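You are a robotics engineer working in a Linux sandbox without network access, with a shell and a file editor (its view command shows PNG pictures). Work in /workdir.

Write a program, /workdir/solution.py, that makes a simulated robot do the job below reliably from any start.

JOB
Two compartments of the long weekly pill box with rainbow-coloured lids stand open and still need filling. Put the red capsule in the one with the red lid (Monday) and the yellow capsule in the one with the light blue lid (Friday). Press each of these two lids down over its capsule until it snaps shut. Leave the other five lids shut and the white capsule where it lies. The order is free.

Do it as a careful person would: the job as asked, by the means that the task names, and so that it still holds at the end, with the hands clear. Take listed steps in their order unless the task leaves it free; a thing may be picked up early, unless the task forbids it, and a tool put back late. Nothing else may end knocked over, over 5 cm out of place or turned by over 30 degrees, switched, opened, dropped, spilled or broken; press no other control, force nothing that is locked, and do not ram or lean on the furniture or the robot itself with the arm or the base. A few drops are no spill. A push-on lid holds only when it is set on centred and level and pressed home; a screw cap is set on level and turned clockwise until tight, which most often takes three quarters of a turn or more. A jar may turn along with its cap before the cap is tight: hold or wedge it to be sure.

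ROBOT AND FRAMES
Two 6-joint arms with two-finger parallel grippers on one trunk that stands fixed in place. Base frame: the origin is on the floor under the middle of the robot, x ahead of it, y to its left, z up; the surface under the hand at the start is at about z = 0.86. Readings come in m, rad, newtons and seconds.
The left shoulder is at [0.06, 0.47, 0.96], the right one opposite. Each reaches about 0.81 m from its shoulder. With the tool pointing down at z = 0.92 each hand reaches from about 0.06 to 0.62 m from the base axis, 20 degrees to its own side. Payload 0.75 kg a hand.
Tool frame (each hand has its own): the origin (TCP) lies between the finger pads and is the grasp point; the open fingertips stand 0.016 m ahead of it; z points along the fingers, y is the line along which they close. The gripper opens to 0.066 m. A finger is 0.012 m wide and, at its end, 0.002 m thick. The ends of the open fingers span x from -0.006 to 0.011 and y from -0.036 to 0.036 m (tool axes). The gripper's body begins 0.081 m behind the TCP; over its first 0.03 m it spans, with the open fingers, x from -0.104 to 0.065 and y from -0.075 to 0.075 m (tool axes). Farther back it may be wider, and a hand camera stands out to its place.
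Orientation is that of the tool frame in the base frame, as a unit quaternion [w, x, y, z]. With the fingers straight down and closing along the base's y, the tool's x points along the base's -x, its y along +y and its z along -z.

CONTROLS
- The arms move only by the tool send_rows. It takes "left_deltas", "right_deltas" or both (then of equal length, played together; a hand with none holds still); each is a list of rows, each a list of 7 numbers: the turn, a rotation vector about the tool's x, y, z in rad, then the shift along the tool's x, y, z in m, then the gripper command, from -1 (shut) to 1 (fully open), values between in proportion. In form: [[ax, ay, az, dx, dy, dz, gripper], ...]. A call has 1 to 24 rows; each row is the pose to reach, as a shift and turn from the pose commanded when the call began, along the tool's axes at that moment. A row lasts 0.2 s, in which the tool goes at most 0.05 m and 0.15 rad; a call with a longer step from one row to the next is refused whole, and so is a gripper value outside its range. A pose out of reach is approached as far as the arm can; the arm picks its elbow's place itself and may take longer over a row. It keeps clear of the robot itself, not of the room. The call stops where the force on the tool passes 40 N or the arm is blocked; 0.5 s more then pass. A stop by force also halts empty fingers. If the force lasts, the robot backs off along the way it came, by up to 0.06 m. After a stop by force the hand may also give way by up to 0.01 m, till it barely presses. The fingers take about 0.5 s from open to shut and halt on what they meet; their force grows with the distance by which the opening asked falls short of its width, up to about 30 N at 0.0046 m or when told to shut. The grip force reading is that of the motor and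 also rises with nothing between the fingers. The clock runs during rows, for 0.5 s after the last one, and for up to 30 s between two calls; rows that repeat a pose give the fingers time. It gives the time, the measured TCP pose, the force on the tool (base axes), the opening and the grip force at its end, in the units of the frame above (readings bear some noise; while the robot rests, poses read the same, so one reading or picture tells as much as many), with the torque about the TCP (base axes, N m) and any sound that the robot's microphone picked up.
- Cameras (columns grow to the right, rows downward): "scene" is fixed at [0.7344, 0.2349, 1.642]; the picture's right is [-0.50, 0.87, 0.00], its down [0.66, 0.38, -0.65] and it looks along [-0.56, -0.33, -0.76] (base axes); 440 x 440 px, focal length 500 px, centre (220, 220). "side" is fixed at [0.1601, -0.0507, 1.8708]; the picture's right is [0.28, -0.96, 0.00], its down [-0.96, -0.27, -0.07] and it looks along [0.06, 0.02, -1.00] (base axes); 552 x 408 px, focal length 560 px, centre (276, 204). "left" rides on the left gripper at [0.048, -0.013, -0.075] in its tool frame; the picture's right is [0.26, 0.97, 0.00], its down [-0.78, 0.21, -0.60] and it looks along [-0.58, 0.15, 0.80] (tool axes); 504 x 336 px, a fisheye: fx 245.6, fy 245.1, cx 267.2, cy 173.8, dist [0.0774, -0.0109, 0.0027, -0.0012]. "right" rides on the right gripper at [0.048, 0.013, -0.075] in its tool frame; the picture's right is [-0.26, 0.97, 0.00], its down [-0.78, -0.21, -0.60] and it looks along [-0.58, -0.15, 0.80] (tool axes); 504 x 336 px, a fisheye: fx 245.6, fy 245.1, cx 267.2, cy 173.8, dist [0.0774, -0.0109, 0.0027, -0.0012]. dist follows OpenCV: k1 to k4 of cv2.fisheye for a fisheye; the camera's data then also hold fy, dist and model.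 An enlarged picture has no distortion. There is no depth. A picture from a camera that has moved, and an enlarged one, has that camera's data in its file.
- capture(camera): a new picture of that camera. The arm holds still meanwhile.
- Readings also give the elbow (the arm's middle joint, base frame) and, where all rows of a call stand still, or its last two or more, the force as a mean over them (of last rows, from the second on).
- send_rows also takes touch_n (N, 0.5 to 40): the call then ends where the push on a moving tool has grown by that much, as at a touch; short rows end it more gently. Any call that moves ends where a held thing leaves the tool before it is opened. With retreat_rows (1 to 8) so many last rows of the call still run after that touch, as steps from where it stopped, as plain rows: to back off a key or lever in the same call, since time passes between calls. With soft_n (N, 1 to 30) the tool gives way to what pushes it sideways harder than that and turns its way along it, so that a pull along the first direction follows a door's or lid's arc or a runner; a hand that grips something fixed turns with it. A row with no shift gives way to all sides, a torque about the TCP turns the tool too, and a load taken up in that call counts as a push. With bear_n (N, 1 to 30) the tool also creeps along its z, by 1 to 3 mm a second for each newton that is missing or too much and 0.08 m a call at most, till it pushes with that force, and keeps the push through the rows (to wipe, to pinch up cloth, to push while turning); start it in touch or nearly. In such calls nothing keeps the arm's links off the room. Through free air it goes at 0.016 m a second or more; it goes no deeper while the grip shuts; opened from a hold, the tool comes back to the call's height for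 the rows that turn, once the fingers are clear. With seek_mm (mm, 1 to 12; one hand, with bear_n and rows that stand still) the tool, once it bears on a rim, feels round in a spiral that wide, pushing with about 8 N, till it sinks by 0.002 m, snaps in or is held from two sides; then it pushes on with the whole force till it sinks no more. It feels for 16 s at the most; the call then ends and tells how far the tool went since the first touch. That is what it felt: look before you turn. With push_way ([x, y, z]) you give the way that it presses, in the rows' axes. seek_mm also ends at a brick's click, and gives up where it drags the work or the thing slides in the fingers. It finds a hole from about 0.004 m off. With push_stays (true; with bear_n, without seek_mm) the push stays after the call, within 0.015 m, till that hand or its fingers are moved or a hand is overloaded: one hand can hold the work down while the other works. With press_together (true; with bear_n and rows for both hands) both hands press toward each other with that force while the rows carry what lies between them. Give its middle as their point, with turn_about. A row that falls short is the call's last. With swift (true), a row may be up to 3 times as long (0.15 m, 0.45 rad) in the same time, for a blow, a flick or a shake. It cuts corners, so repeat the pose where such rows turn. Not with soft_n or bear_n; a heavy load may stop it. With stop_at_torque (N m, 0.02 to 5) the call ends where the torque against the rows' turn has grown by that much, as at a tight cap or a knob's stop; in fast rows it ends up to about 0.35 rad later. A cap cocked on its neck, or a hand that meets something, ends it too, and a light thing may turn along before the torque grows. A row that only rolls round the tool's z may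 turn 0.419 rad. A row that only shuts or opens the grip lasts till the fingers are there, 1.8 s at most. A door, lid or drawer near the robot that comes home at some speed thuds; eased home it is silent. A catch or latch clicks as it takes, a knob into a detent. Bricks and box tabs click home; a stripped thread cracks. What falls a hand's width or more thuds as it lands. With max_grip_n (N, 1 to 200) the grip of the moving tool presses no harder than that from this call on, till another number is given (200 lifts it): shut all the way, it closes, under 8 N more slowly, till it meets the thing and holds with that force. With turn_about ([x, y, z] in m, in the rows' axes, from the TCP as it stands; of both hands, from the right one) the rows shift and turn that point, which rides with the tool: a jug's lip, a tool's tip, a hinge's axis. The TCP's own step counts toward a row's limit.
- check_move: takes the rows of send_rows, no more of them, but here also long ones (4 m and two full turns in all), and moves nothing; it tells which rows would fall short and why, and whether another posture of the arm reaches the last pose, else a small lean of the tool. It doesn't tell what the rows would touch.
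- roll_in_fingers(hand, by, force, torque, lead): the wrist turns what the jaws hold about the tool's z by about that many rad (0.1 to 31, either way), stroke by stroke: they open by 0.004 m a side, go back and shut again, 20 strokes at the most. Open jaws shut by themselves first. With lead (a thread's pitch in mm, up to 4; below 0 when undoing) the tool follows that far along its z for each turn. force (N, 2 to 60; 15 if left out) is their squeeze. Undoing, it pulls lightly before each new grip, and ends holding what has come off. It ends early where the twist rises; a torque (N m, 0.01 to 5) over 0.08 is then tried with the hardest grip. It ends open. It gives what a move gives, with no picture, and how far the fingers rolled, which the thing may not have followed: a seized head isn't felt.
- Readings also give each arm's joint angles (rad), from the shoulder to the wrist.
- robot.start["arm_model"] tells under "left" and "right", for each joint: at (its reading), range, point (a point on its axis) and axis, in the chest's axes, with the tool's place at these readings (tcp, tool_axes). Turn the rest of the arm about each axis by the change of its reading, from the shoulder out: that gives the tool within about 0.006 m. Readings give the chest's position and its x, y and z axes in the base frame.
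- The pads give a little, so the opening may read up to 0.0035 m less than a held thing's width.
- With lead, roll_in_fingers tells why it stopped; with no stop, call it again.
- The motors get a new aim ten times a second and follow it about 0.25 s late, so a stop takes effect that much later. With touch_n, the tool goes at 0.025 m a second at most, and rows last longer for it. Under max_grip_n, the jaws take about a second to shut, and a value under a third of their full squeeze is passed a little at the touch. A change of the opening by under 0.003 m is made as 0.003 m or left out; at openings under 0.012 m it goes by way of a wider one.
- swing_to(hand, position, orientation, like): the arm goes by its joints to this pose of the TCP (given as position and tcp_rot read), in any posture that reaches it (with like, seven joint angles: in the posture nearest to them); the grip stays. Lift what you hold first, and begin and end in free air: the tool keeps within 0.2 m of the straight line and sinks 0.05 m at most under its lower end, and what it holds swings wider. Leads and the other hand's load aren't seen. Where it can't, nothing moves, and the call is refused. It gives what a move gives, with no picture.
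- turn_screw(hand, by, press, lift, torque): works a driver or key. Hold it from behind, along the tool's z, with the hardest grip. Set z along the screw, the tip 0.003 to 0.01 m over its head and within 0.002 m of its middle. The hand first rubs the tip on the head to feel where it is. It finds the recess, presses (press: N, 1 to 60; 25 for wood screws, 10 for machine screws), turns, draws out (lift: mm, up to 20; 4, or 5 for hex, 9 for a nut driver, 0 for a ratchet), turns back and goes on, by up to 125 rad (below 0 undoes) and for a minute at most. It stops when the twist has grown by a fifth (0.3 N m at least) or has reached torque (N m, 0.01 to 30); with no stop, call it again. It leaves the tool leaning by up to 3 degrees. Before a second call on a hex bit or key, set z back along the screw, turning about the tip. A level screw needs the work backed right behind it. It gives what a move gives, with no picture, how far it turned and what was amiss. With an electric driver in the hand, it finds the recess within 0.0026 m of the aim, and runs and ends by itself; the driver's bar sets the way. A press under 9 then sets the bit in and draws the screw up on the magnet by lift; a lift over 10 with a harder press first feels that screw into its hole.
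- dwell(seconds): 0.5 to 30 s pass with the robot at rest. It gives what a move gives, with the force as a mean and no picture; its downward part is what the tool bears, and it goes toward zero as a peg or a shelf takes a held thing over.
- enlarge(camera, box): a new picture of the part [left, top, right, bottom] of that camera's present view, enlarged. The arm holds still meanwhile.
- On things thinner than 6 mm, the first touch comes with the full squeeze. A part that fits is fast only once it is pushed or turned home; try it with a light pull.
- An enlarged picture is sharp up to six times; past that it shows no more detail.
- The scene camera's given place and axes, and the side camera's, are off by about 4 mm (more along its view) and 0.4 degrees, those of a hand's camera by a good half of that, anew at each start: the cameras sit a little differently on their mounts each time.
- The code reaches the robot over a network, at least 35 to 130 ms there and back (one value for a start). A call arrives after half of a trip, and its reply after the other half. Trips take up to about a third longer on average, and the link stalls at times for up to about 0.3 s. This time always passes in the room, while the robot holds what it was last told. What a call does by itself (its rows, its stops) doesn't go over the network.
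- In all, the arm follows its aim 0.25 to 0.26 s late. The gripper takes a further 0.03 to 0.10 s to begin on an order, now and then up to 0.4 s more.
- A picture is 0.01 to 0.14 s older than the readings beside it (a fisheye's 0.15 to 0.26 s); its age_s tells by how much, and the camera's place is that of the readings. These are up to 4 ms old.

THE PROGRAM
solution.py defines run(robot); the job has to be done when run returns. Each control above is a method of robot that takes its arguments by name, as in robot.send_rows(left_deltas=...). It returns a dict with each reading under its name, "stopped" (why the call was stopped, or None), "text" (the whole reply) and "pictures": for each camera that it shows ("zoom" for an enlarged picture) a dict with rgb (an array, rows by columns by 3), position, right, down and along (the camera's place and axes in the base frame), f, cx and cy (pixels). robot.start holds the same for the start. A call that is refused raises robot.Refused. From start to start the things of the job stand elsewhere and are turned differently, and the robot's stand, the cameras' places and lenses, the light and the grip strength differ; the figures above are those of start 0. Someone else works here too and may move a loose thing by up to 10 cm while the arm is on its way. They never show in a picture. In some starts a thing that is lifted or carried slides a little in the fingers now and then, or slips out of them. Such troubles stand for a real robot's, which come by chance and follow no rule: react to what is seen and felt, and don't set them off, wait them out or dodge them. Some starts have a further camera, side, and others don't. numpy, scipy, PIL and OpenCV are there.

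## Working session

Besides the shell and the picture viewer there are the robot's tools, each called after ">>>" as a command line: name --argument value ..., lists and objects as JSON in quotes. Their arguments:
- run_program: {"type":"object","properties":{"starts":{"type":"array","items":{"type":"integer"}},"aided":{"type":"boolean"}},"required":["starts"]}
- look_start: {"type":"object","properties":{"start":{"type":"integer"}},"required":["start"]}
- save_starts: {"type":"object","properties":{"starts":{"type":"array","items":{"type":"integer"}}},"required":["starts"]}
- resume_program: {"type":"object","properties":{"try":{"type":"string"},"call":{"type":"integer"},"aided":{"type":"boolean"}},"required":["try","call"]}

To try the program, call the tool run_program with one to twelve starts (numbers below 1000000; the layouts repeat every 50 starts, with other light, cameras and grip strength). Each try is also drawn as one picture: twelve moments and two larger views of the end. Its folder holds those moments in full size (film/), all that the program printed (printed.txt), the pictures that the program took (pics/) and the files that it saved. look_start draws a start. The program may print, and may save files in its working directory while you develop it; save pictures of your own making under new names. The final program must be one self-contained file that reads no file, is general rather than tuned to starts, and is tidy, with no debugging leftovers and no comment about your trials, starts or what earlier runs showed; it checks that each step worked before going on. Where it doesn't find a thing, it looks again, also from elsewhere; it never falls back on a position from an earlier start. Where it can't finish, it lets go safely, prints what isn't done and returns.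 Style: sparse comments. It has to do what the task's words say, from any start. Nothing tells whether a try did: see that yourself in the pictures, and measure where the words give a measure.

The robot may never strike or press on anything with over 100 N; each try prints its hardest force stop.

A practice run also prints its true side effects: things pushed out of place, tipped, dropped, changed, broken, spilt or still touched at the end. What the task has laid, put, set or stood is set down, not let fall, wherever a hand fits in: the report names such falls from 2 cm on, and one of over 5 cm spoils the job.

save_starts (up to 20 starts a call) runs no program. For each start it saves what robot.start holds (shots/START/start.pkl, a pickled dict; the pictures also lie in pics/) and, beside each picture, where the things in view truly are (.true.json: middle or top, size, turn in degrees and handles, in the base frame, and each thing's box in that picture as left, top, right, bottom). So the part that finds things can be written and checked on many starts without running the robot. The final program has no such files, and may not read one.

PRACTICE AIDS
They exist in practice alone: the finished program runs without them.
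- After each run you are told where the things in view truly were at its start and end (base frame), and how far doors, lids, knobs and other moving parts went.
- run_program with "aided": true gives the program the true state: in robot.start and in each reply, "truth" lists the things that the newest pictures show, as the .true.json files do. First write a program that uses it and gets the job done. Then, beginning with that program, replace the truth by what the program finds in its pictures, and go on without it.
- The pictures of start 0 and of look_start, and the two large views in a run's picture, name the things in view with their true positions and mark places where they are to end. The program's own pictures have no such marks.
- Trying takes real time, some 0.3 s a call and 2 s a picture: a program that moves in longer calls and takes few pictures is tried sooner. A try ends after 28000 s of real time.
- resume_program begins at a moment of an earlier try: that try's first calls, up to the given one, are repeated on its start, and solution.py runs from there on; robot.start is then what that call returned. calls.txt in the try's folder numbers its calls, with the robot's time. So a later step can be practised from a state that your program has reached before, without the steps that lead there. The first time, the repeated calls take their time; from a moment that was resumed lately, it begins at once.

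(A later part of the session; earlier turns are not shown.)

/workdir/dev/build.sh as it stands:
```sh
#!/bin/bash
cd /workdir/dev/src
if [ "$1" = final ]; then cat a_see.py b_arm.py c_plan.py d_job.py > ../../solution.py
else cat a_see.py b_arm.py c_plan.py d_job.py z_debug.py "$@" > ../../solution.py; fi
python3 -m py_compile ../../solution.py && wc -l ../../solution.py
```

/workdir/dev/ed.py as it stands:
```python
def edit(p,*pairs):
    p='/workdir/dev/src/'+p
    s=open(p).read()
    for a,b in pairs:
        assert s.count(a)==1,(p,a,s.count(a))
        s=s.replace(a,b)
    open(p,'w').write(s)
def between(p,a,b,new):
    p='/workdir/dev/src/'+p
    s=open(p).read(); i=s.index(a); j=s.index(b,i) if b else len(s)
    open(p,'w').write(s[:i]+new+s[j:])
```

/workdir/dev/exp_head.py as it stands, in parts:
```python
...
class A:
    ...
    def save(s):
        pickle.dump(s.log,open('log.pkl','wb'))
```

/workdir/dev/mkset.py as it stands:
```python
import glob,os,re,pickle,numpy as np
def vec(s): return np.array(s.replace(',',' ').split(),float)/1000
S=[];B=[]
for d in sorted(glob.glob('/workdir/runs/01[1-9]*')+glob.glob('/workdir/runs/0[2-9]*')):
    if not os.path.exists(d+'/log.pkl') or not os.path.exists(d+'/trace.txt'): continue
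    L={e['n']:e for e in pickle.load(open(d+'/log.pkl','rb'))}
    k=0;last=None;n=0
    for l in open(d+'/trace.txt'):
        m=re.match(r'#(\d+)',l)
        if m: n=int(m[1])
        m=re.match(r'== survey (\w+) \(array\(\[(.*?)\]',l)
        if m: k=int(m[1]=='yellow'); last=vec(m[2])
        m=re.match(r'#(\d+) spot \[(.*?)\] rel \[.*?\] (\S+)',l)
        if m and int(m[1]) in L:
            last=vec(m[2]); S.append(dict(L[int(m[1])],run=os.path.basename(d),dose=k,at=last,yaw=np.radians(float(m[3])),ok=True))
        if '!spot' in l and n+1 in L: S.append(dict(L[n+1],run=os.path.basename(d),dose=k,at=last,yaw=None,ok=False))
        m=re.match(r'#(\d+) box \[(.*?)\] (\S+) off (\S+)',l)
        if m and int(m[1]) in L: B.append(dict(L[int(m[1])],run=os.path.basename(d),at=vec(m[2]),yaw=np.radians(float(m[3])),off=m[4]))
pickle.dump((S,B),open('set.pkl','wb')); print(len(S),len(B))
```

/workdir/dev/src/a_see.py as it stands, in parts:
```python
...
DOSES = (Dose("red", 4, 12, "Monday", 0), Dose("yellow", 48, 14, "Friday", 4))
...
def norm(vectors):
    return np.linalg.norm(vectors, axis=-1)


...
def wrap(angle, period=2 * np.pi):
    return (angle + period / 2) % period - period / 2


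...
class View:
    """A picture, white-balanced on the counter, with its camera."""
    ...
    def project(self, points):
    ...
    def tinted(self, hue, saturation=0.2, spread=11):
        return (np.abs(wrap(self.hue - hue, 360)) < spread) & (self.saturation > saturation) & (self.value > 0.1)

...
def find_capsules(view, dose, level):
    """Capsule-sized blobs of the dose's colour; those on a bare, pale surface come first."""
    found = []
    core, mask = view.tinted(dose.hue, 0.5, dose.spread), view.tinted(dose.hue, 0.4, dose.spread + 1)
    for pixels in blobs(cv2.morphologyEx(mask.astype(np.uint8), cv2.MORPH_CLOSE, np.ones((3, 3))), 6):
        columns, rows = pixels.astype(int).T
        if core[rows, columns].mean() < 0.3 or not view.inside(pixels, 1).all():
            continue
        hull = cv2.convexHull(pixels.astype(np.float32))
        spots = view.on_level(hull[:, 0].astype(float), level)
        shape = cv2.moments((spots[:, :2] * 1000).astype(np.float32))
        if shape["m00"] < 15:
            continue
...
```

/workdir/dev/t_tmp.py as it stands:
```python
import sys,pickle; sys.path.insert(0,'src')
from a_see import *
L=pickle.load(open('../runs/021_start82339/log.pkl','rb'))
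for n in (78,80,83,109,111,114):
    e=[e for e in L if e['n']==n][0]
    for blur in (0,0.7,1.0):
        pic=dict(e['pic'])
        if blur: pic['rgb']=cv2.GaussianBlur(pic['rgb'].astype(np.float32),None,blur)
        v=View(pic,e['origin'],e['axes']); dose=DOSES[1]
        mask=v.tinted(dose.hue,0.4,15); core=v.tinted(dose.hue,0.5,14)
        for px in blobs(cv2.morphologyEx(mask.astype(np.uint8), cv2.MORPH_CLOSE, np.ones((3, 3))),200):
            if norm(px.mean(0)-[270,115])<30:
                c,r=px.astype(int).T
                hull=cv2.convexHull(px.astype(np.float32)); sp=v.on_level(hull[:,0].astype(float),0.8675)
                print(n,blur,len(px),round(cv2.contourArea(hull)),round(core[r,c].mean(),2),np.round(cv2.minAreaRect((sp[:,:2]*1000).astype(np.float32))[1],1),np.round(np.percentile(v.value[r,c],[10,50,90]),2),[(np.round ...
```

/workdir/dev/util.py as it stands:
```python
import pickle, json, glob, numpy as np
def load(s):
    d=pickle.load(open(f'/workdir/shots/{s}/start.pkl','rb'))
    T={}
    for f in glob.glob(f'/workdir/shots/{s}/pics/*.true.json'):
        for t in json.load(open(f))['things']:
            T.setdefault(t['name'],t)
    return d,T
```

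```bash
cd /workdir/dev && python3 mkset.py && time python3 b_spot.py && cp src/a_see.py a_see_old.py && python3 - <<'E'
from ed import *
edit('a_see.py',("""    core, mask = view.tinted(dose.hue, 0.5, dose.spread), view.tinted(dose.hue, 0.4, dose.spread + 1)
""","""    grain = 0.02 / np.maximum(view.value, 0.05)
    core, mask = view.tinted(dose.hue, 0.5, dose.spread), view.tinted(dose.hue, 0.37 + grain, dose.spread + 1)
"""))
E
python3 b_spot.py; python3 t_tmp.py | awk '$2==0'
```

```text
780 862
asis miss [3, 6] q<.3 19 err>1.5 0 yaw>10 0 013_start18:432:1 019_start200007:11:0 019_start200007:161:0 019_start200007:272:0 019_start20004:93:1
x1.3 miss [2, 7] q<.3 13 err>1.5 0 yaw>10 0 013_start18:432:1 019_start200007:11:0 019_start200007:272:0 019_start20004:93:1 019_start5001:131:1
x1.6 miss [2, 5] q<.3 3 err>1.5 3 yaw>10 3 019_start200007:11:0 019_start200007:272:0 019_start20004:93:1 019_start5001:131:1 019_start5001:240:1
x0.6 miss [3, 7] q<.3 27 err>1.5 0 yaw>10 2 013_start18:432:1 019_start200007:11:0 019_start200007:161:0 019_start200007:272:0 019_start20004:93:1
warm miss [3, 7] q<.3 27 err>1.5 1 yaw>10 1 013_start18:432:1 019_start200007:11:0 019_start200007:161:0 019_start200007:272:0 019_start20004:93:1
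cool miss [3, 5] q<.3 20 err>1.5 1 yaw>10 1 013_start18:432:1 019_start200007:11:0 019_start200007:161:0 019_start200007:272:0 019_start20004:93:1
green miss [3, 7] q<.3 20 err>1.5 0 yaw>10 0 013_start18:432:1 019_start200007:11:0 019_start200007:161:0 019_start200007:272:0 019_start20004:93:1
pink miss [3, 5] q<.3 22 err>1.5 1 yaw>10 2 013_start18:432:1 019_start200007:11:0 019_start200007:161:0 019_start200007:272:0 019_start20004:93:1
asis miss [4, 4] q<.3 21 err>1.5 3 yaw>10 2 019_start200007:11:0 019_start200007:161:0 019_start200007:270:0 019_start200007:272:0 019_start20004:93:1
x1.3 miss [3, 5] q<.3 12 err>1.5 3 yaw>10 2 019_start200007:11:0 019_start200007:270:0 019_start200007:272:0 019_start20004:93:1 019_start5001:131:1
x1.6 miss [2, 5] q<.3 4 err>1.5 5 yaw>10 4 019_start200007:11:0 019_start200007:272:0 019_start20004:93:1 019_start5001:131:1 019_start5001:240:1
x0.6 miss [4, 4] q<.3 27 err>1.5 4 yaw>10 2 019_start200007:11:0 019_start200007:161:0 019_start200007:270:0 019_start200007:272:0 019_start20004:93:1
warm miss [4, 4] q<.3 25 err>1.5 3 yaw>10 3 019_start200007:11:0 019_start200007:161:0 019_start200007:270:0 019_start200007:272:0 019_start20004:93:1
cool miss [4, 4] q<.3 21 err>1.5 4 yaw>10 2 019_start200007:11:0 019_start200007:161:0 019_start200007:270:0 019_start200007:272:0 019_start20004:93:1
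green miss [4, 4] q<.3 23 err>1.5 3 yaw>10 2 019_start200007:11:0 019_start200007:161:0 019_start200007:270:0 019_start200007:272:0 019_start20004:93:1
pink miss [4, 4] q<.3 22 err>1.5 4 yaw>10 2 019_start200007:11:0 019_start200007:161:0 019_start200007:270:0 019_start200007:272:0 019_start20004:93:1
78 0 757 797 0.89 [20.3 11.6] [0.17 0.26 0.32] [([499.9, -108.3, 867.5], 81, np.float64(0.64))]
80 0 884 1102 0.76 [23.2 12.6] [0.13 0.23 0.31] [([499.9, -109.5, 867.5], 71, np.float64(0.54))]
83 0 822 1136 0.8 [29.6 11.4] [0.12 0.19 0.29] [([495.2, -109.1, 867.5], 69, np.float64(0.37))]
109 0 758 744 0.93 [20.6 10.3] [0.2  0.25 0.29] [([495.1, -107.8, 867.5], 78, np.float64(0.68)), ([434.0, -39.3, 867.5], 151, np.float64(0.17))]
111 0 960 1116 0.83 [23.6 13.3] [0.12 0.22 0.29] [([493.7, -108.9, 867.5], 69, np.float64(0.46))]
114 0 989 1386 0.7 [27.9 14.8] [0.12 0.19 0.28] [([494.5, -108.6, 867.5], 74, np.float64(0.23))]
real	1m33.737s
user	2m53.212s
sys	0m9.400s
```

```bash
cd /workdir/dev && cat > t_cmp.py <<'E'
import sys,pickle,importlib.util
import numpy as np
from PIL import Image,ImageDraw
def load(p):
    s=importlib.util.spec_from_file_location('m',p); m=importlib.util.module_from_spec(s); s.loader.exec_module(m); return m
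A,B=load('a_see_old.py'),load('src/a_see.py')
S,_=pickle.load(open('set.pkl','rb'))
ims=[]
for e in S:
    r=[]
    for M in (A,B):
        v=M.View(e['pic'],e['origin'],e['axes'])
        cs=[c for c in M.find_capsules(v,M.DOSES[e['dose']],e['at'][2]) if M.norm(c.centre-e['at'])<0.02]
        r.append(cs[0] if cs else None)
    a,b=r
    if (a is None)!=(b is None) or (a is not None and (M.norm(a.centre-b.centre)>0.001 or abs(M.wrap(a.yaw-b.yaw,np.pi))>0.12)):
        f=lambda c: None if c is None else (np.round(c.centre[:2]*1e3,1).tolist(),round(np.degrees(c.yaw)),round(float(c.quality),2))
        print(e['run'],e['n'],e['dose'],f(a),f(b))
        u=v.project(e['at']).astype(int)
        im=Image.fromarray(np.clip(e['pic']['rgb']*1.6,0,255).astype(np.uint8)).crop((u[0]-50,u[1]-50,u[0]+50,u[1]+50)).resize((250,250),Image.LANCZOS)
        d=ImageDraw.Draw(im); d.text((2,2),f"{e['run']}:{e['n']}",fill=(0,255,255))
        for c,col in ((a,(255,0,255)),(b,(0,255,0))):
            if c is not None:
                w=np.array([np.cos(c.yaw),np.sin(c.yaw),0])*0.009
                p=(v.project(np.array([c.centre-w,c.centre+w]))-u+50)*2.5
                d.line(p.ravel().tolist(),fill=col)
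        ims.append(im)
sheet=Image.new('RGB',(1000,250*((len(ims)+3)//4)))
for k,im in enumerate(ims): sheet.paste(im,(250*(k%4),250*(k//4)))
sheet.save('m.png')
E
python3 t_cmp.py
```

```text
011_start6 78 1 ([456.2, -174.5], 45, 0.31) ([455.6, -173.6], -139, 0.46)
013_start18 432 1 None ([543.6, -103.0], 109, 0.47)
013_start18 480 1 ([538.4, -99.4], 105, 0.38) ([539.8, -99.6], 98, 0.56)
018_start2089 75 1 ([497.2, -110.1], 51, 0.25) ([499.3, -109.1], 74, 0.21)
019_start200007 270 0 ([279.8, -133.1], 97, 0.01) None
021_start82339 80 1 ([499.0, -108.2], 80, 0.42) ([500.0, -109.4], 71, 0.54)
021_start82339 83 1 None ([495.2, -109.0], 69, 0.37)
021_start82339 111 1 ([493.0, -109.6], 66, 0.35) ([493.9, -108.8], 68, 0.46)
021_start82339 114 1 ([490.9, -110.7], 52, 0.19) ([494.5, -108.6], 74, 0.23)
```

View /workdir/dev/m.png

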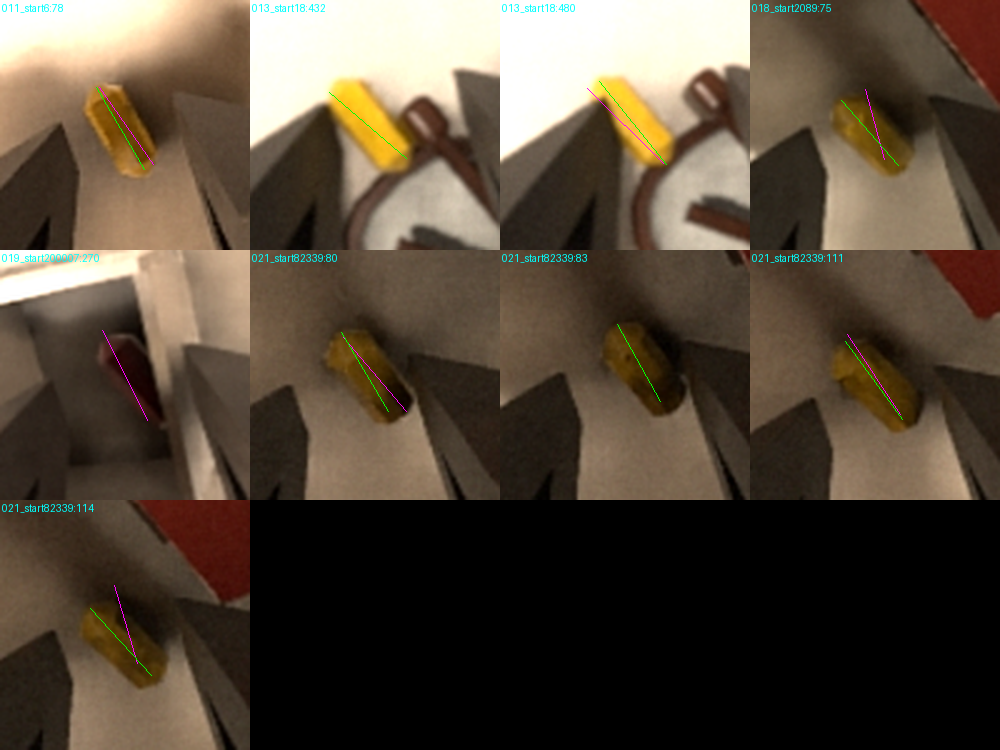

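```bash
cd /workdir/dev && cat b_fix.py; echo NEW; python3 b_fix.py; cp src/a_see.py a_see_new.py; cp a_see_old.py src/a_see.py; echo OLD; python3 b_fix.py; cp a_see_new.py src/a_see.py; grep -n grain src/a_see.py
```

```text
import sys,os; sys.path.insert(0,'src')
from util import *; from a_see import *
from multiprocessing import Pool
def one(s):
    d,T=load(s); m=np.array(T['monday compartment']['top']); f=np.array(T['friday compartment']['top']); c=m+(f-m)*0.75; out=[]
    for cam in ('scene','side'):
        v=View(d['pictures'][cam]); b=find_box(v)
        if b is None or norm((b.origin-c)[:2])>0.02: out.append(f'{s}:{cam}:box{b and b.support}')
        for dose,nm in zip(DOSES,('iron capsule','fish oil capsule')):
            cs=find_capsules(v,dose,ON_COUNTER); tc=np.array(T[nm]['centre']); good=[k for k in cs if norm(k.centre-tc)<0.025]
            if not good: out.append(f'{s}:{cam}:no-{dose.colour}')
            out+=[f'{s}:{cam}:FP{dose.colour}{k.quality:.1f}' for k in cs if norm(k.centre-tc)>=0.025 and k.quality>0.5]
    return out
if __name__=='__main__': print(*sum(Pool().map(one,sorted(map(int,os.listdir('../shots')))),[]))
NEW
3:scene:no-red 3:side:FPred0.6 8:scene:FPyellow0.7 9:scene:no-yellow 15:scene:FPyellow0.6 16:side:no-red 18:scene:FPyellow0.6 19:side:no-red 20:side:no-yellow 21:side:FPyellow0.8 22:side:FPyellow0.5 25:scene:FPyellow0.7 28:scene:FPyellow0.8 32:side:no-red 84:side:boxNone 2089:scene:FPyellow0.7 7012:scene:no-yellow 7012:side:FPred0.7 10023:scene:no-red 20004:side:no-yellow 100026:side:FPyellow0.5 333318:side:FPred0.5 600010:scene:no-red 600010:side:no-yellow
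OLD
3:scene:no-red 3:side:FPred0.7 6:side:FPyellow0.6 8:scene:FPyellow0.7 9:scene:no-yellow 9:scene:FPyellow0.7 10:scene:FPred0.6 15:scene:FPyellow0.8 16:side:no-red 16:side:FPyellow0.6 18:scene:FPyellow0.6 19:side:no-red 20:side:no-yellow 21:side:FPyellow0.9 25:scene:FPyellow0.9 25:scene:FPyellow0.7 28:scene:FPyellow0.6 28:scene:FPyellow0.5 32:side:no-red 34:scene:FPyellow0.7 84:side:boxNone 2089:scene:FPyellow0.8 2089:scene:FPyellow0.7 7012:scene:no-yellow 10023:scene:no-red 20004:side:no-yellow 100026:scene:FPyellow0.5 100026:side:FPyellow0.8 100026:side:FPyellow0.6 100026:side:FPyellow0.5 600010:scene:no-red 600010:side:no-yellow
328:    grain = 0.02 / np.maximum(view.value, 0.05)
329:    core, mask = view.tinted(dose.hue, 0.5, dose.spread), view.tinted(dose.hue, 0.37 + grain, dose.spread + 1)
```

```bash
cd /workdir/dev && ./build.sh final && cd .. && awk 'length>120' solution.py | wc -l; grep -nE "open\(|pickle|truth|trace|import " solution.py; grep -n "#" solution.py; md5sum solution.py
```

```text
1047 ../../solution.py
0
2:from collections import namedtuple
3:from itertools import combinations, product
5:import cv2
6:import numpy as np
7:from scipy.optimize import least_squares
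8:from scipy.spatial.transform import Rotation
12:TIP = np.array([0.003, 0.0, 0.016])  # middle of the fingertips, tool axes
15:# Box axes: x along the week, y toward the hinges, z up from the counter.
62:# ---------------------------------------------------------------- seeing
385:# ---------------------------------------------------------------- moving
390:STIFFNESS = np.array([60, 300, 400, 15, 55, 15])  # N m/rad
415:        self.lag = np.tile([0.0, 1.0], (6, 1))  # each joint's bias and its share of the usual dead band
543:# ---------------------------------------------------------------- planning
716:# ---------------------------------------------------------------- the job
771:    # Finding things
856:    # Capsules
890:            if arm.width > HELD_WIDTHS[1]:  # the fingertips drag on the surface
966:    # Lids
afa38801177dc84c6bd1564944b163ec  solution.py
```

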